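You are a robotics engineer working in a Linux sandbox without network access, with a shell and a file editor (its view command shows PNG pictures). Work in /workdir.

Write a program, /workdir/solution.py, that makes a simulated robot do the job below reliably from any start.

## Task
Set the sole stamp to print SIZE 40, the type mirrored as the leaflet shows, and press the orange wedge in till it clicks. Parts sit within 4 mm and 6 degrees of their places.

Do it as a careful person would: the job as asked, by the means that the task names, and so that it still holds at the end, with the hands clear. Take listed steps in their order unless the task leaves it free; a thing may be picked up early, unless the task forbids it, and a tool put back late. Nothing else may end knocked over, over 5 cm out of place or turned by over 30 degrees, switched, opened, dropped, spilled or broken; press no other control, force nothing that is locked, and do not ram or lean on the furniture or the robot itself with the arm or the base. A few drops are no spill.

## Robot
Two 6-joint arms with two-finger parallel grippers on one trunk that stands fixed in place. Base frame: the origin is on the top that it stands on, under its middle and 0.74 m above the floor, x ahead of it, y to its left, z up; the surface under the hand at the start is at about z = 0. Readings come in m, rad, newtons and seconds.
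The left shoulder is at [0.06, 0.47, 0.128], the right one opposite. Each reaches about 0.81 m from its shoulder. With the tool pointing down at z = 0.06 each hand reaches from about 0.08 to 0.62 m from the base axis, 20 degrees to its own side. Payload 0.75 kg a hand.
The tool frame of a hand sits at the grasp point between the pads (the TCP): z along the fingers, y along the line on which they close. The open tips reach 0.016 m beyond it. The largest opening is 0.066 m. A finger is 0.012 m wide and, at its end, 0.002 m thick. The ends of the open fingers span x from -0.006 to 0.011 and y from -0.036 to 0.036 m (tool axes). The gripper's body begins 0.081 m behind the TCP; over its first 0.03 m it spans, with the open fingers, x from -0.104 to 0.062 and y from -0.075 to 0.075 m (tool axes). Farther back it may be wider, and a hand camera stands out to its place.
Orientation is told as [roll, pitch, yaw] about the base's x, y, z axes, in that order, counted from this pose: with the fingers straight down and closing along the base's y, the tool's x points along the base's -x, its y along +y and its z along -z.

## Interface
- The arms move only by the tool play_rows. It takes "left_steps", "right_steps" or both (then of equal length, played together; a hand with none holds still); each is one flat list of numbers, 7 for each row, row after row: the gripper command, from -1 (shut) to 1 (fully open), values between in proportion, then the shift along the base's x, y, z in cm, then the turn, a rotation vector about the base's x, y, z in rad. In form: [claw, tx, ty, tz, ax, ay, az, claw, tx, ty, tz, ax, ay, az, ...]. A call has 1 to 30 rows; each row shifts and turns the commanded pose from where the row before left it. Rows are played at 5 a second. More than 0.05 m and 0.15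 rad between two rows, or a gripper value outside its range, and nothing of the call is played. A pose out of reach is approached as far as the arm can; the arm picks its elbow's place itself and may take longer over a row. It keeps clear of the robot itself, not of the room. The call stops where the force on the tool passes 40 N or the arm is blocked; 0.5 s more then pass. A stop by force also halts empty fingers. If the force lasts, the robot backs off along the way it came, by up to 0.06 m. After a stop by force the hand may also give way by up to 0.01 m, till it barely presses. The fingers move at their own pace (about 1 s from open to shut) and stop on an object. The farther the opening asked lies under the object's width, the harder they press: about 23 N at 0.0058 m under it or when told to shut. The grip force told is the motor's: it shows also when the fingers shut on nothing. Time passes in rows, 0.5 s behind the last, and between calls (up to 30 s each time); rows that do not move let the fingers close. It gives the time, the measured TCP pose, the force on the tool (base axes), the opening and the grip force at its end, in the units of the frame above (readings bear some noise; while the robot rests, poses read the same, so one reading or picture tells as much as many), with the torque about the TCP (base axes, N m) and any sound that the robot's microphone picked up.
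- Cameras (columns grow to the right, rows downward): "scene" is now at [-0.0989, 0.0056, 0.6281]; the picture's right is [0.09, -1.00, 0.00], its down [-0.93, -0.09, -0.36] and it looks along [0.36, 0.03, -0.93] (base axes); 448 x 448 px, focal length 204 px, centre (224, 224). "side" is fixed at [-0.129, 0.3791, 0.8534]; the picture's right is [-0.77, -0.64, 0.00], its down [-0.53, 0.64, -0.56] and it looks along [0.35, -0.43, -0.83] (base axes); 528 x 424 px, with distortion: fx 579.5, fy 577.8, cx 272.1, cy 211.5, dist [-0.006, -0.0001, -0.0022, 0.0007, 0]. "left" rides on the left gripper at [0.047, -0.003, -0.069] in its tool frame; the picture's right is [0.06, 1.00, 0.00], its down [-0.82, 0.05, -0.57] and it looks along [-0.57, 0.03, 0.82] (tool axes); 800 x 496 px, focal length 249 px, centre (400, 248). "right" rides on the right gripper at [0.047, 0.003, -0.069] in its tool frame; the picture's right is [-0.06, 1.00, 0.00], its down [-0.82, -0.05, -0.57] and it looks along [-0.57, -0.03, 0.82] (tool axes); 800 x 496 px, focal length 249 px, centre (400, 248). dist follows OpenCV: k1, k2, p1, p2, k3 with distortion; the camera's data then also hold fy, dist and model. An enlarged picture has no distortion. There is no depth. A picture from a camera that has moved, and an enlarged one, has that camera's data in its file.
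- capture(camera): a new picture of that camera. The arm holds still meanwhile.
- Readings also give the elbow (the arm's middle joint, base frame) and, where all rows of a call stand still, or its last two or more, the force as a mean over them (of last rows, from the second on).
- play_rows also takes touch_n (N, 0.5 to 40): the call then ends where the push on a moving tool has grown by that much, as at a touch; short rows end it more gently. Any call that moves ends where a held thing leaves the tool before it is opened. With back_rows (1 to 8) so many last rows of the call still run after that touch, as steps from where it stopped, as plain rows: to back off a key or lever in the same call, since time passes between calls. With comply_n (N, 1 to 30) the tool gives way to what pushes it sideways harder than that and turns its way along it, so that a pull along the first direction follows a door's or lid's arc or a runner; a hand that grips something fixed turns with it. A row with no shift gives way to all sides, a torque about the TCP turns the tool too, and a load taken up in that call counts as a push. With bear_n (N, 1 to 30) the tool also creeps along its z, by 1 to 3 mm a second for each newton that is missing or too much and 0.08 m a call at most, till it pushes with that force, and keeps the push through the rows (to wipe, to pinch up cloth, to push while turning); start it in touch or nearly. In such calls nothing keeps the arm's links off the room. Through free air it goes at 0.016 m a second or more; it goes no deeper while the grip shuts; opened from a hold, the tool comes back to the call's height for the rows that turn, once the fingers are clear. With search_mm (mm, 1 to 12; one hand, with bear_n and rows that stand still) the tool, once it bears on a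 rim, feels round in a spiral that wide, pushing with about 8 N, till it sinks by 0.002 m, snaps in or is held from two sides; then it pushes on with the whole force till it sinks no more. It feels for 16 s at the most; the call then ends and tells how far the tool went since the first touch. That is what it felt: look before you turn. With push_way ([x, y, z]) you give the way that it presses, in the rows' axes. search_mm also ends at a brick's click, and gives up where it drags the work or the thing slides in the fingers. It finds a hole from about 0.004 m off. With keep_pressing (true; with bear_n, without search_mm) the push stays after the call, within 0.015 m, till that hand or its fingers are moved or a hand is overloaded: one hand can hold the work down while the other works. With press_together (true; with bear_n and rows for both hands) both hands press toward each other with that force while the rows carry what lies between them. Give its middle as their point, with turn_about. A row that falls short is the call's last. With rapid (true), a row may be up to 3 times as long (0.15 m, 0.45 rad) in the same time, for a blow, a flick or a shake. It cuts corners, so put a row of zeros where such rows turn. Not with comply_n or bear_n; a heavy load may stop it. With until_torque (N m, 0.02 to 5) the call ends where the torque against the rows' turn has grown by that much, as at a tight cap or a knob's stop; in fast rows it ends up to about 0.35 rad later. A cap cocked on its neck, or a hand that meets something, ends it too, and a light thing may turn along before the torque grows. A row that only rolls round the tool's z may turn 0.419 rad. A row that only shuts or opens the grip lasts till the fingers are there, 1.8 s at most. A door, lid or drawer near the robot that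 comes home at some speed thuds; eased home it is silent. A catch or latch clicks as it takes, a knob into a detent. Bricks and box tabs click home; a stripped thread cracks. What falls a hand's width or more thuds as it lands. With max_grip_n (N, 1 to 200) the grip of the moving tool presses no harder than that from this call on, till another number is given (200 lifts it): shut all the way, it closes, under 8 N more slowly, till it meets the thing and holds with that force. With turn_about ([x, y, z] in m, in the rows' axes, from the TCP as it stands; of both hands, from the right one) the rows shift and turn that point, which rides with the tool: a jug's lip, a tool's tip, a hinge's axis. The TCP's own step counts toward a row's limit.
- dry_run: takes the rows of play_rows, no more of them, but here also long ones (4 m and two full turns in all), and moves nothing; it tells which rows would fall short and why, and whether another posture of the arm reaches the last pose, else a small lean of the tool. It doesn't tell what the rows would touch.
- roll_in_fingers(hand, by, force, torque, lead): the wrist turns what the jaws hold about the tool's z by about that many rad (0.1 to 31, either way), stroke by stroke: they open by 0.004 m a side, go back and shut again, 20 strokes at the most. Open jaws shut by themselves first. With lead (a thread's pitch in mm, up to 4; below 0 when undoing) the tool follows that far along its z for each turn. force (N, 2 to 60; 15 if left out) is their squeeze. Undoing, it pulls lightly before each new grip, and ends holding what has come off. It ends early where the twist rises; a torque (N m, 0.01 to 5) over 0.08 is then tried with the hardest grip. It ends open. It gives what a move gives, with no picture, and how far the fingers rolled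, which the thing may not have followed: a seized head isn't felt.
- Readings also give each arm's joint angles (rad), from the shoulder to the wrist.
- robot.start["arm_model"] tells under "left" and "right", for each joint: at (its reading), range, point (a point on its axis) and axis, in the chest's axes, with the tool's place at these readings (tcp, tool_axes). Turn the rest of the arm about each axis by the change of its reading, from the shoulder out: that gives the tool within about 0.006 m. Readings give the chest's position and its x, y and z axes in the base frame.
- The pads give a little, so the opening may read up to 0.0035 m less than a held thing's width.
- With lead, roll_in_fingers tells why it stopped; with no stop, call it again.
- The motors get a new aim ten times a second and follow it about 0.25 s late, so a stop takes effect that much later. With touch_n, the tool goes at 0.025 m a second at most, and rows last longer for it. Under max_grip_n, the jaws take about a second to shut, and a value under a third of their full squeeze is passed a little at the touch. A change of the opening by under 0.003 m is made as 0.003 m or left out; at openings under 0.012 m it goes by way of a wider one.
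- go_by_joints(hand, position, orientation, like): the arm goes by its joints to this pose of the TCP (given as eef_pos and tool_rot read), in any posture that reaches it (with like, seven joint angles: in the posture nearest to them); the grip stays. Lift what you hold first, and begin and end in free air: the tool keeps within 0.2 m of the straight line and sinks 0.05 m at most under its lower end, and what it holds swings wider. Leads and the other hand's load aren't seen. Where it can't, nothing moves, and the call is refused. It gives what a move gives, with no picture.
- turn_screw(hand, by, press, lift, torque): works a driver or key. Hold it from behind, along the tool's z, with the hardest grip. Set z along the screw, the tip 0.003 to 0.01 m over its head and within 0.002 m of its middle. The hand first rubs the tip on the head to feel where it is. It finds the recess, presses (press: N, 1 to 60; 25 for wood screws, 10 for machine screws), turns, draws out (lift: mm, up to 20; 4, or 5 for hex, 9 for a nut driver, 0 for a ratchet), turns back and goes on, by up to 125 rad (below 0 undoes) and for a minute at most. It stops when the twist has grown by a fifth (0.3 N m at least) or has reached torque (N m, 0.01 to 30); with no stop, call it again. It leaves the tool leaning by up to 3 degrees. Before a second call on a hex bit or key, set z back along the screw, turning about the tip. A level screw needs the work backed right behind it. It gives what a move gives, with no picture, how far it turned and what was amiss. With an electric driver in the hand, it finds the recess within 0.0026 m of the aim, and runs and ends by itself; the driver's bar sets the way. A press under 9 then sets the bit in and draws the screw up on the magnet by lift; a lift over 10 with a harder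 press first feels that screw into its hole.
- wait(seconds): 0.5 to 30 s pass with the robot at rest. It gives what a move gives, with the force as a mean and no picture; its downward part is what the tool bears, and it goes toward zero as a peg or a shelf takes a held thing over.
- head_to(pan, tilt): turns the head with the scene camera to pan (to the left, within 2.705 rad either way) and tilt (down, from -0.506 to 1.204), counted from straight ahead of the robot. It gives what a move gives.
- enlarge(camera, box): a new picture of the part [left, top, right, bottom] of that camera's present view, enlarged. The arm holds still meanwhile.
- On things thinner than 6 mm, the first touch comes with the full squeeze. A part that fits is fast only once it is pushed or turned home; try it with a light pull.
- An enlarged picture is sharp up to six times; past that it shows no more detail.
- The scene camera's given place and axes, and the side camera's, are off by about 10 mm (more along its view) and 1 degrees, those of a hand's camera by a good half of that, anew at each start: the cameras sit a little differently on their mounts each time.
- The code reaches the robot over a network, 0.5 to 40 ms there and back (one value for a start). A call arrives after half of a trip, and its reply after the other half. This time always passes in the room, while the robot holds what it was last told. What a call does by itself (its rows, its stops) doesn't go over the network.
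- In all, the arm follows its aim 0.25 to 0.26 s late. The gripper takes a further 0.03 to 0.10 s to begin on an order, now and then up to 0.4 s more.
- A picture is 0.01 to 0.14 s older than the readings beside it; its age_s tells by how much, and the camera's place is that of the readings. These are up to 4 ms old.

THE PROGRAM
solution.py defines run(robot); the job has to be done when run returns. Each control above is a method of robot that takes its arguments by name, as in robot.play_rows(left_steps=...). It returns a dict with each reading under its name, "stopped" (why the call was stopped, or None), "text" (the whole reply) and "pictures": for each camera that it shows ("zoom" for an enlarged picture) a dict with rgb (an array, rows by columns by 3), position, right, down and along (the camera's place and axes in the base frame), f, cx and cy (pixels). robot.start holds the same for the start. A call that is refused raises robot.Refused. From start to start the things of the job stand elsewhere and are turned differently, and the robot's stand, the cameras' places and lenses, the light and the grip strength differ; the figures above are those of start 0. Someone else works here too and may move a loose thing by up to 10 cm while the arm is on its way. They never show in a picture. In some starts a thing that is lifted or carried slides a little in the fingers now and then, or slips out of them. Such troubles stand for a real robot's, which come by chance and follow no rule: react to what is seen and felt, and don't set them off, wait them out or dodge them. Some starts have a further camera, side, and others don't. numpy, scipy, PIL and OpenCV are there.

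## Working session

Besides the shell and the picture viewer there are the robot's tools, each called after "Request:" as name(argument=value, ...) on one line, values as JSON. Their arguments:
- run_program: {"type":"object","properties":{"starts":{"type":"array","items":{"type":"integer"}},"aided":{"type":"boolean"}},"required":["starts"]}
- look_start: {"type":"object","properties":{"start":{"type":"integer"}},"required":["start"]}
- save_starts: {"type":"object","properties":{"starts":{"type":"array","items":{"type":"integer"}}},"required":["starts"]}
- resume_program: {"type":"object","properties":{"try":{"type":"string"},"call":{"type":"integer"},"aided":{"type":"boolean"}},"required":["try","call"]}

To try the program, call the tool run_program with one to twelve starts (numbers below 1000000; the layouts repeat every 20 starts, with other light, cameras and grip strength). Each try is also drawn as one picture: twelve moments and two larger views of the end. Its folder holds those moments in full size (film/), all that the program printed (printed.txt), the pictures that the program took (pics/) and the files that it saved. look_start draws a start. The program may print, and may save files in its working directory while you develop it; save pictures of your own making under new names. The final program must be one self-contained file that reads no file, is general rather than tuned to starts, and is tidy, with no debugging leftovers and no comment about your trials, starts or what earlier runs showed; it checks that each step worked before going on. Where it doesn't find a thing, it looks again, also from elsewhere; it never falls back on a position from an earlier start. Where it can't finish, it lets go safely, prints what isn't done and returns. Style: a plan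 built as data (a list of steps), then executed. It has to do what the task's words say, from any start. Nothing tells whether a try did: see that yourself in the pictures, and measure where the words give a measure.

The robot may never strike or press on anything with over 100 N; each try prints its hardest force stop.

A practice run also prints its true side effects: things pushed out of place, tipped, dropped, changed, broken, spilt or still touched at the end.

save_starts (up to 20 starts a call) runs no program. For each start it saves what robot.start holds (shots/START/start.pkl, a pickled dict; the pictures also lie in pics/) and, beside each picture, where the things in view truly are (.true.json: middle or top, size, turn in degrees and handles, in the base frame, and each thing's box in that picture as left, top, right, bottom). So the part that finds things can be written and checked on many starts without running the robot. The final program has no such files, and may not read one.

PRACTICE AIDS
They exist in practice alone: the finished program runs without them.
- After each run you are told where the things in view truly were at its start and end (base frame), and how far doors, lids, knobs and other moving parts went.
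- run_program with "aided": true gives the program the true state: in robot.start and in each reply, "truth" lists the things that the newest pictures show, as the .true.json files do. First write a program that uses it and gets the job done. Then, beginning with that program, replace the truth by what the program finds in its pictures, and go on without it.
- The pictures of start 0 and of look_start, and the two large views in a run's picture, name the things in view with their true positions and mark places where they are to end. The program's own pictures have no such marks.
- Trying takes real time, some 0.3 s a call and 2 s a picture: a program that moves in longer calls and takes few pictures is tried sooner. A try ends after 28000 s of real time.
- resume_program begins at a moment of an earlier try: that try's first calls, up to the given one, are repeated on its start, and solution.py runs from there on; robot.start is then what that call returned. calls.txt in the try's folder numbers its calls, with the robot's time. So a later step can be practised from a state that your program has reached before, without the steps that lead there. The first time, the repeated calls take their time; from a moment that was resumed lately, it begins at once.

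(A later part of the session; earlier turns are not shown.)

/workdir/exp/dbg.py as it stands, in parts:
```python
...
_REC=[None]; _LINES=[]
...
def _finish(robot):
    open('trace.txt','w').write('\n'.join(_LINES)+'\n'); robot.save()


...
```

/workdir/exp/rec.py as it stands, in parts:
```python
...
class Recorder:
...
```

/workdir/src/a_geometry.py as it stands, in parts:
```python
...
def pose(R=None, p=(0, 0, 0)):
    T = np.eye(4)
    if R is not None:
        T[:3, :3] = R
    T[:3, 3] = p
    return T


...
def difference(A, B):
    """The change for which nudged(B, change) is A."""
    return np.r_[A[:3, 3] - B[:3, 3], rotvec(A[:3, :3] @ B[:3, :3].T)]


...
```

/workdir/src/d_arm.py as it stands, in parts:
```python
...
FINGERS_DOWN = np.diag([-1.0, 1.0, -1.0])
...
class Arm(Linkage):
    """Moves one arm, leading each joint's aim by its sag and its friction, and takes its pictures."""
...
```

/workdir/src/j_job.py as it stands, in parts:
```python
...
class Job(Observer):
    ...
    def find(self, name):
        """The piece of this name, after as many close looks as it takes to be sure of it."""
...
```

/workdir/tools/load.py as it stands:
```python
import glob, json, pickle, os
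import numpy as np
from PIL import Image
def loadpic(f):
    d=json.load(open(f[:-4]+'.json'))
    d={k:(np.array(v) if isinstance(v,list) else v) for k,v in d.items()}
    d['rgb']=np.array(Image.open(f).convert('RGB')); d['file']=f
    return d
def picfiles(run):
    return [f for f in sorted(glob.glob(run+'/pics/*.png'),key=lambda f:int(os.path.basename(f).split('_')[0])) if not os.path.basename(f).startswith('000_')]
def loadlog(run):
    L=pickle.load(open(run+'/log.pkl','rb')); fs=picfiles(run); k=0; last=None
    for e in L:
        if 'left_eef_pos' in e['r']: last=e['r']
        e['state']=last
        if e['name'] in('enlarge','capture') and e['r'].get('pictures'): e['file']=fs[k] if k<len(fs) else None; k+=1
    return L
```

```bash
cd /workdir && cat src/j_job.py src/k_plan.py; cat exp/e6.py exp/rec.py exp/dbg.py; cat tools/build.sh tools/dev.py; cat layouts.txt
```

```text
# ---------------------------------------------------------------- the job

PRESS_FORCES = (12, 18, 24, 30)


@dataclass
class Load:
    """A piece in a hand: the tool's pose in the piece's frame, and where the tool took it."""

    piece: Piece
    grip: Grip
    hold: np.ndarray
    taken_at: np.ndarray


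class Job(Observer):
    def __init__(self, robot):
        super().__init__(robot)
        self.load = None
        self.checked = 0

    def find(self, name):
        """The piece of this name, after as many close looks as it takes to be sure of it."""
        for _ in range(8):
            if not self.world.piece(name):
                self.search(name)
            piece = self.world.piece(name)
            if self.world.sure_of(piece) or piece.looks >= 3:
                break
            self.inspect(piece)
        return piece

    def seated(self, name, slack=7 * MM):
        """Whether a part stands on the slot's floor, the right way round, no farther along than this."""
        piece = self.world.piece(name)
        if not piece:
            return False
        relative, part = self.world.in_holder(piece), piece.model
        x, y, z = relative[:3, 3] - (place_of(name), 0, part.size[2] / 2 - HOLDER.slot[2])
        return (alike(part, relative, np.eye(4), 6 * DEG) and -3 * MM < x < slack and abs(y) < 2.5 * MM
                and -4.5 * MM < z < (9 * MM if name == "wedge" else 3.5 * MM))

    def locked(self):
        """Whether a click was heard since the type was found to be right."""
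        return self.checked >= len(TYPE) and any(arm.clicks for arm in self.arms)

    def move_part(self, name):
        """Bring a part one grip nearer to its place."""
        piece = self.find(name)
        if not self.seated(name):
            grip = Planner(self.world, self.arms, piece).next_grip()
            if self.approach(piece, grip) and not self.seated(name):
                self.pick_up(piece, grip)
                (self.insert if grip.into_slot else self.set_down)(piece, grip)

    def approach(self, piece, grip):
        """Hover over a piece and read it again; tells whether the grip still suits it."""
        arm, part, before = grip.arm, piece.model, piece.T
        load = (part, grip.hold)

        def free():
            return room(arm, self.world.obstacles(without=piece), piece.T @ grip.hold, [grip.opening], load, 0.0)

        planned = free()
        arm.opening = grip.opening
        self.travel(arm, raised(piece.T @ grip.hold))
        self.examine(arm, piece)
        change = difference(piece.T, before)
        return (piece.model is part and norm(change[:3]) < 15 * MM and norm(change[3:]) < 20 * DEG
                and free() > min(planned, LEAST_ROOM) - 0.7 * MM)

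    def pick_up(self, piece, grip):
        arm, goal = grip.arm, piece.T @ grip.hold
        top = apply(piece.T, piece.model.corners)[:, 2].max()
        arm.settle(raised(goal, height=top + 7 * MM), 1.2 * MM, 3 * MM)
        arm.glide(goal, 4 * MM, free=False)
        if arm.miss(goal)[2] > 6 * MM:
            raise Trouble(f"the fingers met something on their way down to the {piece.model.name}")
        arm.settle(goal, 1.5 * MM, tries=2)
        inside = inv(arm.T) @ piece.T
        closing = inside[:3, :3] @ grip.hold[:3, 1]
        hold = inv(pose(turn_onto(closing, Y) @ inside[:3, :3], inside[:3, 3] * (1, 0, 1)))
        self.load = Load(piece, grip, hold, arm.T)
        self.checked = min(self.checked, ROW.index(piece.model.name))
        arm.open_to(0.0, grip.width)
        arm.glide(raised(goal, (piece.model, hold)))

    def look_at_load(self, zoom):
        """Refit the carried piece in a new shot; gives the shot and the hold."""
        load, arm = self.load, self.load.grip.arm
        shot = arm.look(apply(arm.T @ inv(load.hold), (0, 0, 0)), zoom)
        load.hold = self.refit_load(shot, arm, load.piece, load.hold)
        load.piece.move_to(arm.T @ inv(load.hold))
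        return shot, load.hold

    def release(self, opening, resting):
        """Open the fingers, leaving the piece at that pose, and draw the hand up."""
        arm, piece = self.load.grip.arm, self.load.piece
        arm.open_to(opening)
        self.load = None
        piece.move_to(resting)
        arm.glide(raised(arm.T, height=CRUISE + 8 * MM))

    def set_down(self, piece, grip):
        arm, hold = grip.arm, self.load.hold
        self.travel(arm, raised(grip.target @ hold, (piece.model, hold)), piece, hold)
        _, hold = self.look_at_load(2.5)
        goal = grip.target @ hold
        if room(arm, self.world.obstacles(without=piece), goal, [arm.gap], spare=-0.03) < 0:
            raise Trouble(f"the {piece.model.name} has slid too far in the fingers")
        arm.settle(shifted(goal, 8 * MM * Z), 3 * MM, 2 * MM)
        arm.glide(shifted(goal, -2 * MM * Z), 3 * MM, free=False)
        piece.looks = 0
        self.release(grip.opening, shifted(grip.target, arm.miss(goal)[:3] * (1, 1, 0)))

    def insert(self, piece, grip):
        world, arm, hold, size = self.world, grip.arm, self.load.hold, piece.model.size
        low, high = free_span(world, piece)
        entry = low + size[0] / 2 + np.clip((high - low - size[0]) / 2, 0, ENTRY_GAP)
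        spin = np.pi * round(heading(inv(world.holder.T) @ grip.target) / np.pi)

        def slot_pose(x, foot):
            """The piece's pose with its middle at x and its foot so high over the slot's mouth."""
            return world.holder.T @ level_pose(x, 0, foot + size[2] / 2, spin)

        self.travel(arm, raised(slot_pose(entry, 0) @ hold, (piece.model, hold)), piece, hold)
        for sideways in (3 * MM, 1.1 * MM):
            shot, hold = self.look_at_load(1.6)
            self.refit_holder(shot)
            arm.settle(slot_pose(entry, 5 * MM) @ hold, sideways, 2.5 * MM, 4)
        down = SEAT_LIFT - HOLDER.slot[2]
        goal = slot_pose(entry, down) @ hold
        if room(arm, world.obstacles(without=piece), goal, [arm.gap], spare=-0.03) < -1 * MM:
            raise Trouble(f"the {piece.model.name} has slid too far in the fingers")
        arm.glide(goal, 3 * MM, free=False)
        if arm.miss(goal)[2] > 6 * MM and piece.model.name != "wedge":
            raise Trouble(f"the {piece.model.name} did not enter the slot")
        if piece.model.name != "wedge":
            arm.settle(goal, 3 * MM, tries=2)
            arm.glide(slot_pose(place_of(piece.model.name) - 2 * MM, down) @ hold, 2 * MM, free=False)
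        x = apply(inv(world.holder.T) @ arm.T @ inv(hold), (0, 0, 0))[0]
        self.release(size[1] + 10 * MM, slot_pose(max(x, place_of(piece.model.name)), -HOLDER.slot[2]))
        self.examine(arm, piece)

    def check_row(self, names):
        """Read these parts of the row anew, in a view from over the holder."""
        world = self.world
        pieces = [world.piece(name) for name in names]
        bearings = heading(world.holder.T) + np.array([90, -90, 65, -65, 115, -115, 0, 180]) * DEG
        view = self.find_view(world.holder.T[:3, 3], bearings, 72 * DEG, 0.17)
        if not view:
            raise Trouble("no hand can look over the holder")
        view[0].opening = Arm.WIDEST
        self.travel(*view)
        shot = view[0].look(world.holder.T[:3, 3], 2.2)
        self.refit_holder(shot)
        for piece in filter(None, pieces):
            self.reread(shot, piece)
        if not all(map(self.seated, names)):
            raise Trouble("the row is not as it should be")
        if not self.locked():
            for arm in self.arms:
                arm.clicks = 0
        self.checked = len(names)

    def press_wedge(self):
        """Push on the wedge with the shut fingertips, harder each time, till it clicks."""
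        wedge = self.world.piece("wedge")
        arm, hold = pressing_hold(self.world, self.arms, wedge)
        arm.opening = 36 * MM
        self.travel(arm, raised(wedge.T @ hold, height=CRUISE + 8 * MM))
        self.examine(arm, wedge)
        if self.seated("wedge"):
            arm.open_to(0.0)
            arm.settle(shifted(levelled(wedge.T) @ hold, 5 * MM * Z), 1.5 * MM, 2 * MM)
            for force in PRESS_FORCES:
                if not self.locked():
                    arm.bear(force)
            arm.back_off(CRUISE + 8 * MM)

    def clear_hands(self):
        for arm in self.arms:
            self.park(arm)

    def hands_clear(self):
        return self.load is None and all(map(self.parked, self.arms))

    def recover(self):
        """After a trouble: get the hands free, and look at everything again."""
        if not self.locked():
            self.checked = 0
        self.let_go()
        if self.calibrated():
            self.survey()

    def let_go(self):
        """Put back what is still in the fingers where it was taken, and draw the hand up."""
        load, self.load = self.load, None
        for arm in self.arms:
            arm.held_width = None
            if not arm.aim_known:
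                arm.back_off(CRUISE)
        if load:
            arm = load.grip.arm
            self.world.pieces.remove(load.piece)
            arm.open_to(0.0)
            if arm.gap > 5 * MM and norm(arm.miss(load.taken_at)[:3]) > 6 * MM:
                self.travel(arm, raised(load.taken_at, (load.piece.model, load.hold)), load.piece, load.hold)
                arm.glide(shifted(load.taken_at, 2 * MM * Z), 4 * MM, free=False)
            if arm.gap > 5 * MM or norm(arm.miss(load.taken_at)[:3]) < 6 * MM:
                arm.open_to(max(load.grip.opening, arm.gap + 6 * MM))
        for arm in self.arms:
            if apply(arm.T, FINGERTIP)[2] < CRUISE - 5 * MM:
                arm.glide(raised(arm.T))


# ---------------------------------------------------------------- the plan

@dataclass(eq=False)
class Step:
    """act(job) makes one attempt, and done(job) tells whether the step's aim holds."""

    aim: str
    act: object
    done: object
    attempts: int = 4


def setting(name):
    return Step(f"set the {name} into the holder", lambda job: job.move_part(name),
                lambda job: job.locked() or job.seated(name), 16)


PLAN = [
    Step("calibrate the cameras and arms", Job.calibrate, Job.calibrated),
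    *map(setting, TYPE),
    Step("check the type", lambda job: job.check_row(TYPE), lambda job: job.checked >= len(TYPE), 12),
    setting("wedge"),
    Step("press the wedge in till it clicks", Job.press_wedge, Job.locked),
    Step("check the locked row", lambda job: job.check_row(ROW), lambda job: job.checked == len(ROW), 3),
    Step("take the hands clear", Job.clear_hands, Job.hands_clear),
]


def attempt(job, action):
    """Carry out an action; tells whether it went without trouble."""
    try:
        action(job)
    except (Trouble, job.robot.Refused) as trouble:
        print("Trouble:", trouble)
        return False
    return True


def run(robot):
    """Work on the first step whose aim does not hold, till all do or that step's attempts are used up."""
    job = Job(robot)
    left = {step: step.attempts for step in PLAN}
    while (step := next((step for step in PLAN if not step.done(job)), None)) and left[step]:
        left[step] -= 1
        if not attempt(job, step.act):
            any(attempt(job, Job.recover) for _ in range(3))
    if step:
        attempt(job, Job.let_go)
        attempt(job, Job.clear_hands)
        print("Not done:", "; ".join(step.aim for step in PLAN if not step.done(job)))
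    else:
        print("Done: the type is set and the wedge has clicked in.")
_run=run; _att=attempt
def attempt(job,action):
    _dump(job); return _att(job,action)
def run(robot):
    robot=_REC[0]=Recorder(robot); t0=_time.process_time()
    try: _run(robot)
    except Exception: print(_tb.format_exc()[-700:])
    finally: _finish(robot); print('cpu',round(_time.process_time()-t0))


import pickle as _pickle
class Recorder:
    def __init__(s,robot):
        s._r=robot; s.start=robot.start; s.Refused=robot.Refused; s.log=[]; s.tag=None; s._add('start',{},robot.start)
    def _add(s,name,kw,r):
        d={k:v for k,v in r.items() if k!='pictures'}
        d['pictures']={c:{k:v for k,v in p.items() if k!='rgb'} for c,p in r.get('pictures',{}).items()}
        s.log.append(dict(n=len(s.log),name=name,kw=kw,r=d,tag=s.tag))
    def __getattr__(s,name):
        f=getattr(s._r,name)
        def call(**kw):
            r=f(**kw); s._add(name,kw,r); return r
        return call
    def save(s,**extra):
        _pickle.dump(s.log,open('log.pkl','wb'))
        if extra: _pickle.dump(extra,open('extra.pkl','wb'))


import time as _time, traceback as _tb
np.set_printoptions(precision=1,suppress=True,linewidth=220)
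_REC=[None]; _LINES=[]
def _say(*a):
    _LINES.append(f'[{len(_REC[0].log)-1+_OFF[0]}] '+' '.join(str(x) for x in a))
def _rel(T): return f'{T[:3,3]/MM} up{upward(T).astype(int)} lean{lean(T)/DEG:.1f} hd{heading(T)/DEG:.1f}'
def _rd(r): return f'{r.part.name}:{"xyz"[np.abs(upward(r.T)).argmax()]}{int(upward(r.T).sum()):+d}={r.score:.2f}'
def _pc(p): return f'{p.model.name} {_rel(p.T)} '+' '.join(_rd(r) for r in sorted(p.readings,key=lambda r:-r.score)[:3])
_NAME={'Z':'letter z','S':'letter s','E':'letter e','I':'letter i','4':'figure four','0':'figure nought','spacer':'type spacer','wedge':'lock wedge','7':'figure seven','R':'letter r','3':'figure three','L':'letter l'}
def _err(part,T):
    for t in _REC[0].log[-1]['r'].get('truth') or []:
        if t['name'].startswith(_NAME[part.name]): return f"ERR{(T[:3,3]-t['centre'])/MM} tilt {angle(T[:3,2],Z)/DEG:.0f}/{t['tilt']}"
    return ''
def _hook(cls,name,after=None,before=None):
    f=getattr(cls,name)
    def g(self,*a,**k):
        if before: before(self,*a,**k)
        r=f(self,*a,**k)
        if after: after(self,r,*a,**k)
        return r
    setattr(cls,name,g)
_hook(Calibration,'add',lambda s,r,v,t,sh,fit:_say('sight',getattr(v,'side','head'),type(t.model).__name__ if t else 'fingers',f'{fit.support:.2f} {fit.seen:.2f}',(difference(fit.T,t.T if t else v.T))*1000))
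_hook(Calibration,'solve',lambda s,r:_LINES.__setitem__(-1,_LINES[-1]+f' chi {r:.1f}'))
_hook(Observer,'calibrate',lambda s,r:[_say('errors',v.errors*1000) for v in s.arms+[s.head]]+[_say('holder',_rel(s.world.holder.T))])
_hook(Observer,'survey',lambda s,r:[_say('  survey',_pc(p),s.world.sure_of(p),_err(p.model,p.T)) for p in s.world.pieces if p not in _B['old']]+[_say('  gone',p.model.name) for p in _B['old'] if p not in s.world.pieces],lambda s:_B.update(old=list(s.world.pieces)))
_hook(Observer,'search',None,lambda s,n:_say('SEARCH',n))
_hook(Observer,'inspect',None,lambda s,p:_say('inspect',p.model.name))
_B={}
_hook(Observer,'reread',lambda s,r,a,p:_say('examined',_pc(p),'moved',difference(p.T,_B['T'])*1000,_err(p.model,p.T),('inholder '+_rel(shifted(s.world.in_holder(p),-X*place_of(p.model.name)))) if p in s.world.in_slot() and p.model.name in ROW else ''),lambda s,a,p:_B.update(T=p.T))
_hook(World,'move_holder',None,lambda s,T:_say('  holder moved',difference(T,s.holder.T)*1000))
_hook(Planner,'next_grip',lambda s,g:_say('PLAN',s.part.name,g.arm.side,'slot' if g.into_slot else 'down '+_rel(g.target),f'pitch {angle((s.piece.T@g.hold)[:3,2],-Z)/DEG:.0f} tip',apply(g.hold,FINGERTIP)/MM,f'open {g.opening/MM:.0f} cost {g.cost/MM:.1f}'))
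< truncated lines 330-611 >
...1] [0.018, 0.022, 0.026] -90.0 0 [0.008, 0.034] 
  letter s type        [0.316, -0.3, 0.021] [0.016, 0.022, 0.026] 124.0 0 [0.008, 0.034] 
  letter z type        [0.192, -0.152, 0.011] [0.017, 0.022, 0.026] -9.0 90 [0.0, 0.022] 
  lock wedge           [0.332, 0.069, 0.011] [0.016, 0.022, 0.034] -34.0 70 [-0.003, 0.024] 
  stamp leaflet        [0.468, -0.058, 0.133] [0.42, 0.193, 0.265] -93.0 0 [0.0, 0.265] 
  type holder          [0.21, -0.039, 0.014] [0.17, 0.094, 0.028] 65.0 0 [0.0, 0.028] 
  type spacer          [0.23, 0.189, 0.02] [0.01, 0.022, 0.023] 95.0 0 [0.008, 0.031] 
--- 12 ['left', 'right', 'scene', 'side']
  figure board         [0.185, 0.22, 0.004] [0.18, 0.17, 0.008] -90.0 0 [0.0, 0.008] 
  figure four type     [0.193, 0.361, 0.013] [0.019, 0.022, 0.026] 88.0 0 [0.0, 0.026] 
  figure nought type   [0.07, 0.16, 0.008] [0.015, 0.022, 0.026] 115.0 90 [0.0, 0.015] 
  figure seven type    [0.227, 0.22, 0.021] [0.012, 0.022, 0.026] -90.0 0 [0.008, 0.034] 
  figure three type    [0.155, 0.274, 0.021] [0.02, 0.022, 0.026] -90.0 0 [0.008, 0.034] 
  letter board         [0.185, -0.22, 0.004] [0.18, 0.17, 0.008] -90.0 0 [0.0, 0.008] 
  letter e type        [0.194, -0.137, 0.021] [0.014, 0.022, 0.026] 42.0 0 [0.008, 0.034] 
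  letter i type        [0.09, -0.101, 0.006] [0.011, 0.022, 0.026] -54.0 90 [0.0, 0.011] 
  letter l type        [0.155, -0.22, 0.021] [0.013, 0.022, 0.026] -90.0 0 [0.008, 0.034] 
  letter r type        [0.227, -0.22, 0.021] [0.018, 0.022, 0.026] -90.0 0 [0.008, 0.034] 
  letter s type        [0.251, -0.308, 0.021] [0.016, 0.022, 0.026] 150.0 0 [0.008, 0.034] 
  letter z type        [0.189, -0.327, 0.009] [0.017, 0.022, 0.026] 54.0 90 [0.0, 0.017] 
  lock wedge           [0.265, 0.117, 0.012] [0.016, 0.022, 0.034] -90.0 71 [-0.003, 0.026] 
  stamp leaflet        [0.414, 0.0, 0.133] [0.42, 0.193, 0.265] -95.0 0 [0.0, 0.265] 
  type holder          [0.147, -0.002, 0.014] [0.17, 0.094, 0.028] 104.0 0 [0.0, 0.028] 
  type spacer          [0.195, 0.334, 0.005] [0.01, 0.022, 0.023] 169.0 90 [0.0, 0.01] 
--- 13 ['left', 'right', 'scene', 'side']
  figure board         [0.285, 0.27, 0.004] [0.18, 0.17, 0.008] -90.0 0 [0.0, 0.008] 
  figure four type     [0.221, 0.3, 0.021] [0.019, 0.022, 0.026] -178.0 0 [0.008, 0.034] 
  figure nought type   [0.225, 0.181, 0.021] [0.015, 0.022, 0.026] 38.0 0 [0.008, 0.034] 
  figure seven type    [0.327, 0.27, 0.021] [0.012, 0.022, 0.026] -90.0 0 [0.008, 0.034] 
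  figure three type    [0.255, 0.324, 0.021] [0.02, 0.022, 0.026] -90.0 0 [0.008, 0.034] 
  letter board         [0.285, -0.17, 0.004] [0.18, 0.17, 0.008] -90.0 0 [0.0, 0.008] 
  letter e type        [0.227, -0.06, 0.007] [0.014, 0.022, 0.026] -58.0 90 [0.0, 0.014] 
  letter i type        [0.382, -0.217, 0.013] [0.011, 0.022, 0.026] 173.0 0 [0.0, 0.026] 
  letter l type        [0.255, -0.17, 0.021] [0.013, 0.022, 0.026] -90.0 0 [0.008, 0.034] 
  letter r type        [0.327, -0.17, 0.021] [0.018, 0.022, 0.026] -90.0 0 [0.008, 0.034] 
  letter s type        [0.302, -0.055, 0.008] [0.016, 0.022, 0.026] -79.0 90 [0.0, 0.016] 
  letter z type        [0.325, -0.256, 0.021] [0.017, 0.022, 0.026] 94.0 0 [0.008, 0.034] 
  lock wedge           [0.31, 0.187, 0.016] [0.016, 0.022, 0.034] -145.0 90 [0.008, 0.024] 
  stamp leaflet        [0.523, 0.162, 0.133] [0.42, 0.193, 0.265] -92.0 0 [0.0, 0.265] 
  type holder          [0.296, 0.066, 0.014] [0.17, 0.094, 0.028] 27.0 0 [0.0, 0.028] 
  type spacer          [0.228, 0.394, 0.005] [0.01, 0.022, 0.023] 79.0 90 [0.0, 0.01] 
--- 14 ['left', 'right', 'scene', 'side']
  figure board         [0.335, 0.22, 0.004] [0.18, 0.17, 0.008] -90.0 0 [0.0, 0.008] 
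  figure four type     [0.324, 0.337, 0.011] [0.019, 0.022, 0.026] -179.0 90 [0.0, 0.022] 
  figure nought type   [0.414, 0.289, 0.021] [0.015, 0.022, 0.026] -47.0 0 [0.008, 0.034] 
  figure seven type    [0.377, 0.22, 0.021] [0.012, 0.022, 0.026] -90.0 0 [0.008, 0.034] 
  figure three type    [0.305, 0.274, 0.021] [0.02, 0.022, 0.026] -90.0 0 [0.008, 0.034] 
  letter board         [0.335, -0.22, 0.004] [0.18, 0.17, 0.008] -90.0 0 [0.0, 0.008] 
  letter e type        [0.38, -0.105, 0.007] [0.014, 0.022, 0.026] -119.0 90 [0.0, 0.014] 
  letter i type        [0.262, -0.171, 0.021] [0.011, 0.022, 0.026] 105.0 0 [0.008, 0.034] 
  letter l type        [0.305, -0.22, 0.021] [0.013, 0.022, 0.026] -90.0 0 [0.008, 0.034] 
  letter r type        [0.377, -0.22, 0.021] [0.018, 0.022, 0.026] -90.0 0 [0.008, 0.034] 
  letter s type        [0.409, -0.162, 0.021] [0.016, 0.022, 0.026] 77.0 0 [0.008, 0.034] 
  letter z type        [0.266, -0.243, 0.021] [0.017, 0.022, 0.026] -30.0 0 [0.008, 0.034] 
  lock wedge           [0.326, 0.138, 0.016] [0.016, 0.022, 0.034] -72.0 90 [0.008, 0.024] 
  stamp leaflet        [0.597, 0.032, 0.133] [0.42, 0.193, 0.265] -82.0 0 [0.0, 0.265] 
  type holder          [0.369, 0.01, 0.014] [0.17, 0.094, 0.028] -97.0 0 [0.0, 0.028] 
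  type spacer          [0.294, 0.325, 0.005] [0.01, 0.022, 0.023] 95.0 90 [0.0, 0.01] 
--- 15 ['left', 'right', 'scene', 'side']
  figure board         [0.285, 0.27, 0.004] [0.18, 0.17, 0.008] -90.0 0 [0.0, 0.008] 
  figure four type     [0.272, 0.4, 0.013] [0.019, 0.022, 0.026] -65.0 0 [0.0, 0.026] 
  figure nought type   [0.234, 0.246, 0.021] [0.015, 0.022, 0.026] 31.0 0 [0.008, 0.034] 
  figure seven type    [0.327, 0.27, 0.021] [0.012, 0.022, 0.026] -90.0 0 [0.008, 0.034] 
  figure three type    [0.255, 0.324, 0.021] [0.02, 0.022, 0.026] -90.0 0 [0.008, 0.034] 
  letter board         [0.285, -0.17, 0.004] [0.18, 0.17, 0.008] -90.0 0 [0.0, 0.008] 
  letter e type        [0.368, -0.181, 0.021] [0.014, 0.022, 0.026] -9.0 0 [0.008, 0.034] 
  letter i type        [0.202, -0.217, 0.021] [0.011, 0.022, 0.026] -65.0 0 [0.008, 0.034] 
  letter l type        [0.255, -0.17, 0.021] [0.013, 0.022, 0.026] -90.0 0 [0.008, 0.034] 
  letter r type        [0.327, -0.17, 0.021] [0.018, 0.022, 0.026] -90.0 0 [0.008, 0.034] 
  letter s type        [0.165, -0.119, 0.008] [0.016, 0.022, 0.026] 53.0 90 [0.0, 0.016] 
  letter z type        [0.239, -0.288, 0.009] [0.017, 0.022, 0.026] -138.0 90 [0.0, 0.017] 
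  lock wedge           [0.356, 0.318, 0.016] [0.016, 0.022, 0.034] -162.0 90 [0.008, 0.024] 
  stamp leaflet        [0.551, -0.012, 0.133] [0.42, 0.193, 0.265] -88.0 0 [0.0, 0.265] 
  type holder          [0.288, 0.064, 0.014] [0.17, 0.094, 0.028] 83.0 0 [0.0, 0.028] 
  type spacer          [0.314, 0.377, 0.012] [0.01, 0.022, 0.023] -85.0 0 [0.0, 0.023] 
--- 16 ['left', 'right', 'scene', 'side']
  figure board         [0.185, 0.27, 0.004] [0.18, 0.17, 0.008] -90.0 0 [0.0, 0.008] 
  figure four type     [0.218, 0.385, 0.013] [0.019, 0.022, 0.026] -176.0 0 [0.0, 0.026] 
  figure nought type   [0.13, 0.248, 0.021] [0.015, 0.022, 0.026] -15.0 0 [0.008, 0.034] 
  figure seven type    [0.227, 0.27, 0.021] [0.012, 0.022, 0.026] -90.0 0 [0.008, 0.034] 
  figure three type    [0.155, 0.324, 0.021] [0.02, 0.022, 0.026] -90.0 0 [0.008, 0.034] 
  letter board         [0.185, -0.17, 0.004] [0.18, 0.17, 0.008] -90.0 0 [0.0, 0.008] 
  letter e type        [0.112, -0.063, 0.007] [0.014, 0.022, 0.026] 75.0 90 [0.0, 0.014] 
  letter i type        [0.24, -0.211, 0.021] [0.011, 0.022, 0.026] 73.0 0 [0.008, 0.034] 
  letter l type        [0.155, -0.17, 0.021] [0.013, 0.022, 0.026] -90.0 0 [0.008, 0.034] 
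  letter r type        [0.227, -0.17, 0.021] [0.018, 0.022, 0.026] -90.0 0 [0.008, 0.034] 
  letter s type        [0.194, -0.217, 0.021] [0.016, 0.022, 0.026] -18.0 0 [0.008, 0.034] 
  letter z type        [0.222, -0.085, 0.021] [0.017, 0.022, 0.026] -9.0 0 [0.008, 0.034] 
  lock wedge           [0.285, 0.174, 0.011] [0.016, 0.022, 0.034] -6.0 69 [-0.003, 0.024] 
  stamp leaflet        [0.453, 0.116, 0.133] [0.42, 0.193, 0.265] -87.0 0 [0.0, 0.265] 
  type holder          [0.179, 0.055, 0.014] [0.17, 0.094, 0.028] -162.0 0 [0.0, 0.028] 
  type spacer          [0.102, 0.326, 0.02] [0.01, 0.022, 0.023] -112.0 0 [0.008, 0.031] 
--- 17 ['left', 'right', 'scene', 'side']
  figure board         [0.335, 0.22, 0.004] [0.18, 0.17, 0.008] -90.0 0 [0.0, 0.008] 
  figure four type     [0.362, 0.345, 0.013] [0.019, 0.022, 0.026] 121.0 0 [0.0, 0.026] 
  figure nought type   [0.337, 0.162, 0.021] [0.015, 0.022, 0.026] -81.0 0 [0.008, 0.034] 
  figure seven type    [0.377, 0.22, 0.021] [0.012, 0.022, 0.026] -90.0 0 [0.008, 0.034] 
  figure three type    [0.305, 0.274, 0.021] [0.02, 0.022, 0.026] -90.0 0 [0.008, 0.034] 
  letter board         [0.335, -0.22, 0.004] [0.18, 0.17, 0.008] -90.0 0 [0.0, 0.008] 
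  letter e type        [0.377, -0.166, 0.021] [0.014, 0.022, 0.026] -90.0 0 [0.008, 0.034] 
  letter i type        [0.438, -0.202, 0.006] [0.011, 0.022, 0.026] 77.0 90 [0.0, 0.011] 
  letter l type        [0.305, -0.22, 0.021] [0.013, 0.022, 0.026] -90.0 0 [0.008, 0.034] 
  letter r type        [0.377, -0.22, 0.021] [0.018, 0.022, 0.026] -90.0 0 [0.008, 0.034] 
  letter s type        [0.265, -0.111, 0.008] [0.016, 0.022, 0.026] -26.0 90 [0.0, 0.016] 
  letter z type        [0.346, -0.267, 0.021] [0.017, 0.022, 0.026] -79.0 0 [0.008, 0.034] 
  lock wedge           [0.42, 0.3, 0.016] [0.016, 0.022, 0.034] 1.0 90 [0.008, 0.024] 
  stamp leaflet        [0.596, -0.031, 0.133] [0.42, 0.193, 0.265] -86.0 0 [0.0, 0.265] 
  type holder          [0.378, -0.008, 0.014] [0.17, 0.094, 0.028] -107.0 0 [0.0, 0.028] 
  type spacer          [0.351, 0.299, 0.02] [0.01, 0.022, 0.023] 155.0 0 [0.008, 0.031] 
--- 18 ['left', 'right', 'scene', 'side']
  figure board         [0.335, 0.27, 0.004] [0.18, 0.17, 0.008] -90.0 0 [0.0, 0.008] 
  figure four type     [0.341, 0.381, 0.013] [0.019, 0.022, 0.026] -93.0 0 [0.0, 0.026] 
  figure nought type   [0.36, 0.217, 0.021] [0.015, 0.022, 0.026] 28.0 0 [0.008, 0.034] 
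  figure seven type    [0.377, 0.27, 0.021] [0.012, 0.022, 0.026] -90.0 0 [0.008, 0.034] 
  figure three type    [0.305, 0.324, 0.021] [0.02, 0.022, 0.026] -90.0 0 [0.008, 0.034] 
  letter board         [0.335, -0.17, 0.004] [0.18, 0.17, 0.008] -90.0 0 [0.0, 0.008] 
  letter e type        [0.438, -0.196, 0.007] [0.014, 0.022, 0.026] 77.0 90 [0.0, 0.014] 
  letter i type        [0.442, -0.103, 0.011] [0.011, 0.022, 0.026] 87.0 90 [0.0, 0.022] 
  letter l type        [0.305, -0.17, 0.021] [0.013, 0.022, 0.026] -90.0 0 [0.008, 0.034] 
  letter r type        [0.377, -0.17, 0.021] [0.018, 0.022, 0.026] -90.0 0 [0.008, 0.034] 
  letter s type        [0.367, -0.243, 0.021] [0.016, 0.022, 0.026] -46.0 0 [0.008, 0.034] 
  letter z type        [0.274, -0.252, 0.021] [0.017, 0.022, 0.026] 121.0 0 [0.008, 0.034] 
  lock wedge           [0.237, 0.211, 0.012] [0.016, 0.022, 0.034] -180.0 73 [-0.003, 0.027] 
  stamp leaflet        [0.568, 0.058, 0.133] [0.42, 0.193, 0.265] -94.0 0 [0.0, 0.265] 
  type holder          [0.34, 0.078, 0.014] [0.17, 0.094, 0.028] -18.0 0 [0.0, 0.028] 
  type spacer          [0.256, 0.312, 0.02] [0.01, 0.022, 0.023] -126.0 0 [0.008, 0.031] 
--- 19 ['left', 'right', 'scene', 'side']
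  figure board         [0.285, 0.27, 0.004] [0.18, 0.17, 0.008] -90.0 0 [0.0, 0.008] 
  figure four type     [0.313, 0.321, 0.021] [0.019, 0.022, 0.026] 155.0 0 [0.008, 0.034] 
  figure nought type   [0.369, 0.261, 0.021] [0.015, 0.022, 0.026] 122.0 0 [0.008, 0.034] 
  figure seven type    [0.327, 0.27, 0.021] [0.012, 0.022, 0.026] -90.0 0 [0.008, 0.034] 
  figure three type    [0.255, 0.324, 0.021] [0.02, 0.022, 0.026] -90.0 0 [0.008, 0.034] 
  letter board         [0.285, -0.17, 0.004] [0.18, 0.17, 0.008] -90.0 0 [0.0, 0.008] 
  letter e type        [0.369, -0.187, 0.021] [0.014, 0.022, 0.026] -127.0 0 [0.008, 0.034] 
  letter i type        [0.325, -0.131, 0.021] [0.011, 0.022, 0.026] 29.0 0 [0.008, 0.034] 
  letter l type        [0.255, -0.17, 0.021] [0.013, 0.022, 0.026] -90.0 0 [0.008, 0.034] 
  letter r type        [0.327, -0.17, 0.021] [0.018, 0.022, 0.026] -90.0 0 [0.008, 0.034] 
  letter s type        [0.263, -0.212, 0.021] [0.016, 0.022, 0.026] -77.0 0 [0.008, 0.034] 
  letter z type        [0.211, -0.202, 0.021] [0.017, 0.022, 0.026] -170.0 0 [0.008, 0.034] 
  lock wedge           [0.293, 0.209, 0.016] [0.016, 0.022, 0.034] -67.0 90 [0.008, 0.024] 
  stamp leaflet        [0.559, 0.085, 0.133] [0.42, 0.193, 0.265] -93.0 0 [0.0, 0.265] 
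  type holder          [0.306, 0.044, 0.014] [0.17, 0.094, 0.028] 137.0 0 [0.0, 0.028] 
  type spacer          [0.203, 0.273, 0.02] [0.01, 0.022, 0.023] -28.0 0 [0.008, 0.031] 
```

```bash
cd /workdir && sed -n 26,80p exp/dbg.py; cat tools/build.sh tools/dev.py tools/calls.py tools/plantest.py; ls runs; ls exp
```

```text
_hook(Observer,'calibrate',lambda s,r:[_say('errors',v.errors*1000) for v in s.arms+[s.head]]+[_say('holder',_rel(s.world.holder.T))])
_hook(Observer,'survey',lambda s,r:[_say('  survey',_pc(p),s.world.sure_of(p),_err(p.model,p.T)) for p in s.world.pieces if p not in _B['old']]+[_say('  gone',p.model.name) for p in _B['old'] if p not in s.world.pieces],lambda s:_B.update(old=list(s.world.pieces)))
_hook(Observer,'search',None,lambda s,n:_say('SEARCH',n))
_hook(Observer,'inspect',None,lambda s,p:_say('inspect',p.model.name))
_B={}
_hook(Observer,'reread',lambda s,r,a,p:_say('examined',_pc(p),'moved',difference(p.T,_B['T'])*1000,_err(p.model,p.T),('inholder '+_rel(shifted(s.world.in_holder(p),-X*place_of(p.model.name)))) if p in s.world.in_slot() and p.model.name in ROW else ''),lambda s,a,p:_B.update(T=p.T))
_hook(World,'move_holder',None,lambda s,T:_say('  holder moved',difference(T,s.holder.T)*1000))
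_hook(Planner,'next_grip',lambda s,g:_say('PLAN',s.part.name,g.arm.side,'slot' if g.into_slot else 'down '+_rel(g.target),f'pitch {angle((s.piece.T@g.hold)[:3,2],-Z)/DEG:.0f} tip',apply(g.hold,FINGERTIP)/MM,f'open {g.opening/MM:.0f} cost {g.cost/MM:.1f}'))
_hook(Observer,'refit_load',lambda s,r,sh,a,p,h:_say('  load',difference(inv(r),inv(h))*1000,f'gap {a.gap/MM:.1f}',_err(p.model,a.T@inv(r))))
def _gl(s,r,goal,step=0,free=True):
    if not free: _say('  contact glide miss',s.miss(goal)*1000,'F',np.array(s.reply[s.side+'_ft_force']))
_hook(Arm,'glide',_gl)
_hook(Arm,'settle',lambda s,r,goal,*a,**k:_say('  settled',s.miss(goal)*1000))
_hook(Arm,'open_to',lambda s,r,o,h=None:_say(f'  gap {s.gap/MM:.1f} asked {o/MM:.0f} force',s.reply[s.side+'_grip_force']))
def _pl(s,r,*a,**k):
    if 'heard' in s.reply['text']: _say('  HEARD',[l for l in s.reply['text'].split('\n') if 'heard' in l])
    extra=[l for l in s.reply['text'].split('\n') if not l.startswith(('left_','right_','clock','chest','head'))]
    extra=[l for l in extra if l.strip() and not l.startswith('Played')]
    if extra and (s.reply.get('sound') or s.reply.get('sounds') or any('short' in l or 'sound' in l.lower() for l in extra)): _say('  TEXT',extra)
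_hook(Arm,'play',_pl)
_TI=Trouble.__init__
def _ti(self,*a): _say('TROUBLE',*a); _TI(self,*a)
Trouble.__init__=_ti
_hook(Arm,'bear',lambda s,r,f:_say('  bear',f,s.T[:3,3]/MM,s.reply[s.side+'_ft_force'],'clicks',s.clicks))
_hook(Arm,'back_off',lambda s,r,h:_say('  back_off',apply(s.T,FINGERTIP)/MM))
_hook(Job,'check_row',None,lambda s,c:_say('CHECK',c))
_hook(Job,'let_go',None,lambda s:_say('LETGO',s.load and (s.load.piece.model.name,s.load.grip.arm.gap)))
def _finish(robot):
    open('trace.txt','w').write('\n'.join(_LINES)+'\n'); robot.save()


import pickle as _pk, os as _os
def _shared():
    d={('part',k):v for k,v in PARTS.items()}; d.update({('m','H'):HOLDER,('m','B'):BOARD,('m','L'):LEAFLET,('robot',):_REC[0]})
    d.update({('cls',k):v for k,v in globals().items() if isinstance(v,type) and v.__module__==Job.__module__}); return d
def _dump(job):
    ids={id(v):k for k,v in _shared().items()}
    class P(_pk.Pickler):
        def persistent_id(s,o): return ids.get(id(o))
        def reducer_override(s,o):
            if id(type(o)) in ids: return _new,(type(o),),o.__dict__
            return NotImplemented
    ids[id(_new)]=('new',)
    ls=[(v,v.lens,getattr(v,'reply',None)) for v in job.arms+([job.head] if job.head else [])]
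    for v,l,r in ls:
        v.lens=dict(l,rgb=np.zeros(np.shape(l['rgb'])[:2]+(0,)))
        if r: v.reply={k:x for k,x in r.items() if k not in('pictures','truth')}
    try:
        with open(f'state_{len(_REC[0].log)-1+_OFF[0]:03d}.pkl','wb') as f: P(f).dump(job)
    finally:
        for v,l,r in ls: v.lens=l
def _new(c): return c.__new__(c)
_OFF=[0]
def _restore(path):
    d=_shared(); d[('new',)]=_new
#!/bin/sh
cd /workdir; if [ -z "$1" ]; then cat src/*.py > solution.py; else cat src/*.py exp/rec.py exp/dbg.py exp/$1.py > solution.py; fi; python3 -c "import solution" && wc -l solution.py
import sys,glob; sys.path.insert(0,'/workdir/tools')
from load import *
for _f in sorted(glob.glob('/workdir/src/*.py')): exec(compile(open(_f).read(),_f,'exec'))
np.set_printoptions(precision=2,suppress=True,linewidth=200)
def draw(shot,items,im=None,k=1):
    if im is None: im=cv2.resize(np.clip(shot.rgb,0,255).astype('u1'),None,fx=k,fy=k,interpolation=cv2.INTER_CUBIC)
    for model,T,*c in items:
        for l in model.lines(apply(np.linalg.inv(T),shot.eye)):
            u=(shot.project(apply(T,np.array(l[:2])))+0.5)*k-0.5
            if np.abs(u).max()<1e5: cv2.line(im,*[tuple((x*16).astype(int).tolist()) for x in u],c[0] if c else (255,0,0),1,cv2.LINE_AA,4)
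    return im
def grid(ims,cols,out='/tmp/a.png',size=None):
    if size: ims=[cv2.resize(i,size,interpolation=cv2.INTER_AREA) for i in ims]
    h=max(i.shape[0] for i in ims); w=max(i.shape[1] for i in ims); W=np.zeros((h*((len(ims)+cols-1)//cols),w*cols,3),'u1')
    for k,i in enumerate(ims): W[(k//cols)*h:(k//cols)*h+i.shape[0],(k%cols)*w:(k%cols)*w+i.shape[1]]=i
    Image.fromarray(W).save(out)
def label(im,t):
    im=np.ascontiguousarray(im); cv2.putText(im,t,(2,12),cv2.FONT_HERSHEY_SIMPLEX,0.42,(255,0,255),1,cv2.LINE_AA); return im
def true_holder(truth):
    th=[t for t in truth if t['name']=='type holder'][0]; Rh=rot(Z*th['yaw']*DEG)
    return pose(Rh,np.array(th['centre'])*[1,1,0]+Rh@[0,-0.015,0.028])
exec(compile(open('/workdir/exp/dbg.py').read().split('import pickle as _pk, os as _os')[1],'dbg','exec')); import pickle as _pk; _REC=[None]
def state(run,n):
    fs=[f for f in sorted(glob.glob(run+'/state_*.pkl')) if int(f[-7:-4])<=n]; return _restore(fs[-1])
def shot_at(job,L,n):
    e=L[n]; cam=e['kw']['camera']; pic=loadpic(e['file'])
    if cam=='scene': return Shot(pic,job.head.camera(None,job.head.errors)),None
    arm=job.arms[cam=='right']; arm.read(e['state'])
    return Shot(pic,arm.camera(arm.q,arm.errors),[(s,T,0.7*MM) for s,T in finger_solids(arm.T,arm.gap)]),arm
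def rel(T): return f'{T[:3,3]/MM} up{upward(T).astype(int)} lean{lean(T)/DEG:.1f} hd{heading(T)/DEG:.1f}'
def rd(r): return f'{r.part.name}:{"xyz"[np.abs(upward(r.T)).argmax()]}{int(upward(r.T).sum()):+d}={r.score:.2f}'
import sys; sys.path.insert(0,'/workdir/tools')
from load import *
L=loadlog(sys.argv[1]); np.set_printoptions(precision=1,suppress=True,linewidth=200)
for e in L[int(sys.argv[2]):int(sys.argv[3])+1]:
    r=e['r']; k=[k for k in e['kw'] if k.endswith('_steps')]
    if k:
        h=k[0][:-6]; rows=np.array(e['kw'][k[0]]).reshape(-1,7)
        print(e['n'],h,len(rows),'rows g%.2f'%rows[0,0],'sum',rows[:,1:4].sum(0)*10,'pos',1000*np.array(r[h+'_eef_pos']),'gap %.1f'%(1000*r[h+'_finger_gap']),r[h+'_grip_force'],'F',np.array(r[h+'_ft_force']),'t',r['clock'],r['stopped'] or '',{k:v for k,v in r.items() if 'sound' in k} or '')
    else: print(e['n'],e['name'],e.get('file'))
if len(sys.argv)>4: print(L[int(sys.argv[3])]['r']['text'],L[int(sys.argv[3])]['r'].keys())
exec(open('/workdir/tools/dev.py').read())
import time,pickle,json,sys
NAME={'z':'Z','s':'S','e':'E','i':'I','four':'4','nought':'0','spacer':'spacer','wedge':'wedge','seven':'7','r':'R','three':'3','l':'L'}
class FR: pass
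def truth_of(s):
    D={}
    for f in glob.glob(f'/workdir/shots/{s}/pics/*.true.json'):
        for t in json.load(open(f))['things']: D[t['name']]=t
    return list(D.values())
def true_pose(t,part,flip=0):
    yaw=t['yaw']*DEG; c=np.array(t['centre']); h=t['foot_top_z'][1]-t['foot_top_z'][0]
    if t['tilt']<45: return pose(rot(Z*yaw),c)
    if part.name=='wedge':
        return pose(rot(Z*yaw)@rot(Y*t['tilt']*DEG),c)
    if abs(h-0.022)<0.0012 and part.size[0]<0.0205: return pose(rot(Z*(yaw+np.pi*flip))@rot(X*np.pi/2),c)
    return pose(rot(Z*(yaw+np.pi*flip))@rot(Y*np.pi/2),c)
def world_of(truth,flip=0):
    w=World(); w.doubt=0; w.holder=Thing(HOLDER,true_holder(truth))
    for t in truth:
        n=t['name']
        if 'board' in n: w.boards.append(Thing(BOARD,level_pose(*t['centre'][:2],0.008,t['yaw']*DEG)))
        elif 'leaflet' in n: w.leaflet=Thing(LEAFLET,level_pose(*t['centre'][:2],0,t['yaw']*DEG)@pose(p=(0,-0.0965,0)))
        elif 'holder' not in n:
            p=PARTS[NAME[n.split()[1]]]; w.pieces.append(Piece([Reading(p,true_pose(t,p,flip),1.0)]))
    return w
def simulate(w,arms,verbose=True):
    out=[]; ok=True
    for name in ROW:
        p=w.piece(name); t0=time.time(); txt=name+':'
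        try:
          for k in range(6):
            pl=Planner(w,arms,p); g=pl.next_grip(); a=g.arm; load=(p.model,g.hold)
            pit=angle((p.T@g.hold)[:3,2],-Z)/DEG; free=room(a,pl.obstacles,p.T@g.hold,[g.opening],load)
            r=route(a,w.obstacles(),raised(p.T@g.hold)); n1=len(r)
            a.q=a.joints(raised(p.T@g.hold,load),-0.04)
            r=route(a,w.obstacles(p),raised(g.target@g.hold,load),load); a.q=r[-1]
            txt+=f" {a.side[0]}{'S' if g.into_slot else 'T' if upward(p.T)@g.new_up<0.5 else 'm'}{pit:.0f}"+(f"({free/MM:.1f})" if free<3*MM else '')+(f'[{n1},{len(r)}]' if max(n1,len(r))>50 else '')
            p.move_to(g.target)
            if g.into_slot: break
          else: txt+=' LOOP'; ok=False
        except Trouble as e: txt+=' !!'+str(e); ok=False; p.move_to(w.holder.T@level_pose(place_of(name),0,0,0))
        if time.time()-t0>4: txt+=' %.0fs'%(time.time()-t0)
        out.append(txt)
    return ok,' | '.join(out)
def fresh_arms():
    rb=FR(); rb.start=pickle.load(open('/workdir/shots/0/start.pkl','rb')); arms=[Arm(rb,h) for h in('left','right')]
    for a in arms: a.q=a.joints(a.home); a.gap=0.036
    return arms
if __name__=='__main__':
    for s in map(int,sys.argv[1:]):
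        print(s,*simulate(world_of(truth_of(s),s%2),fresh_arms()),flush=True)
002_start0
003_start0
004_start0
005_start0
005_start5
006_start0
006_start1
006_start11
006_start4
007_start0
008_start6
009_start2
009_start6
010_start0
010_start1
010_start3
010_start4
010_start5
010_start7
base.py
dbg.py
e1.py
e2.py
e3.py
e4.py
e5.py
e6.py
rec.py
```

```bash
cd /workdir && grep -h "type holder" layouts.txt | awk '{print NR-1, $0}'; python3 - <<'E'
import pickle,glob
for d in sorted(glob.glob('runs/010_*')):
    L=pickle.load(open(d+'/log.pkl','rb')) if glob.glob(d+'/log.pkl') else None
    if not L: print(d,'nolog'); continue
    for e in L:
        t=e['r'].get('text','')
        if 'out of reach' in t:
            i=t.find('out of reach')
            print(d,e['n'],t[i-12:i+330].replace('\n',' | '))
            break
E
```

```text
0   type holder          [0.247, 0.021, 0.014] [0.17, 0.094, 0.028] -174.0 0 [0.0, 0.028] 
1   type holder          [0.268, 0.001, 0.014] [0.17, 0.094, 0.028] -96.0 0 [0.0, 0.028] 
2   type holder          [0.184, 0.0, 0.014] [0.17, 0.094, 0.028] 90.0 0 [0.0, 0.028] 
3   type holder          [0.194, 0.082, 0.014] [0.17, 0.094, 0.028] 177.0 0 [0.0, 0.028] 
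4   type holder          [0.317, -0.005, 0.014] [0.17, 0.094, 0.028] 122.0 0 [0.0, 0.028] 
5   type holder          [0.237, 0.006, 0.014] [0.17, 0.094, 0.028] 151.0 0 [0.0, 0.028] 
6   type holder          [0.288, 0.008, 0.014] [0.17, 0.094, 0.028] 84.0 0 [0.0, 0.028] 
7   type holder          [0.334, 0.092, 0.014] [0.17, 0.094, 0.028] 178.0 0 [0.0, 0.028] 
8   type holder          [0.361, 0.042, 0.014] [0.17, 0.094, 0.028] 109.0 0 [0.0, 0.028] 
9   type holder          [0.351, -0.049, 0.014] [0.17, 0.094, 0.028] -172.0 0 [0.0, 0.028] 
10   type holder          [0.264, 0.0, 0.014] [0.17, 0.094, 0.028] -83.0 0 [0.0, 0.028] 
11   type holder          [0.21, -0.039, 0.014] [0.17, 0.094, 0.028] 65.0 0 [0.0, 0.028] 
12   type holder          [0.147, -0.002, 0.014] [0.17, 0.094, 0.028] 104.0 0 [0.0, 0.028] 
13   type holder          [0.296, 0.066, 0.014] [0.17, 0.094, 0.028] 27.0 0 [0.0, 0.028] 
14   type holder          [0.369, 0.01, 0.014] [0.17, 0.094, 0.028] -97.0 0 [0.0, 0.028] 
15   type holder          [0.288, 0.064, 0.014] [0.17, 0.094, 0.028] 83.0 0 [0.0, 0.028] 
16   type holder          [0.179, 0.055, 0.014] [0.17, 0.094, 0.028] -162.0 0 [0.0, 0.028] 
17   type holder          [0.378, -0.008, 0.014] [0.17, 0.094, 0.028] -107.0 0 [0.0, 0.028] 
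18   type holder          [0.34, 0.078, 0.014] [0.17, 0.094, 0.028] -18.0 0 [0.0, 0.028] 
19   type holder          [0.306, 0.044, 0.014] [0.17, 0.094, 0.028] 137.0 0 [0.0, 0.028] 
runs/010_start0 297 ] | left hand out of reach, approached as far as the arm can: row 11 (row 11: the arm would meet the robot's body; short by 0.01 m and 0.0 rad) | right_eef_pos: [0.2206, -0.4285, 0.2783] | right_tool_rot: [-0.042, 0.0, -0.058] | right_ft_force: [-0.8, 1.4, -0.3] | right_ft_torque: [0.04, 0.01, 0.0] | right_finger_gap: 0.0322 | right_grip_force: 0.1 | right
runs/010_start3 126 ] | left hand out of reach, approached as far as the arm can: row 2 (row 2: the arm would meet the robot's body; short by 0.004 m and 0.0 rad) | right_eef_pos: [0.2136, -0.4163, 0.2792] | right_tool_rot: [0.042, 0.018, -0.038] | right_ft_force: [-0.1, 0.1, 0.5] | right_ft_torque: [0.01, 0.0, 0.03] | right_finger_gap: 0.0659 | right_grip_force: 0.0 | right_
runs/010_start5 87 ] | left hand out of reach, approached as far as the arm can: row 4 (row 4: the arm would meet the robot's body; short by 0.003 m and 0.0 rad) | right_eef_pos: [0.2159, -0.4305, 0.2709] | right_tool_rot: [-0.04, -0.002, 0.016] | right_ft_force: [0.0, 0.0, 0.3] | right_ft_torque: [-0.01, -0.01, 0.01] | right_finger_gap: 0.066 | right_grip_force: 0.1 | right
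```

```bash
cd /workdir && cat > exp/e7.py <<'E'
def run(robot):
    robot=_REC[0]=Recorder(robot)
    import time
    arm=Arm(robot,'left')
    def dry(aims):
        rows=[]; prev=arm.aim
        for a in aims:
            s=difference(a,prev); rows+=[0.0,*(100*s[:3]),*s[3:]]; prev=a
        t=time.time()
        r=robot.dry_run(left_steps=[float(v) for v in rows])
        print({k:v for k,v in r.items() if k not in('pictures',)}, time.time()-t)
    dry([pose(FINGERS_DOWN,(0.30-0.01*k,0.40,0.03)) for k in range(30)])
    dry([pose(FINGERS_DOWN,(0.30-0.01*k,0.02,0.03)) for k in range(30)])
    dry([pose(FINGERS_DOWN,(0.30,0.02,0.03))])
    _finish(robot)
E
tools/build.sh e7
```

```text
2178 solution.py
```

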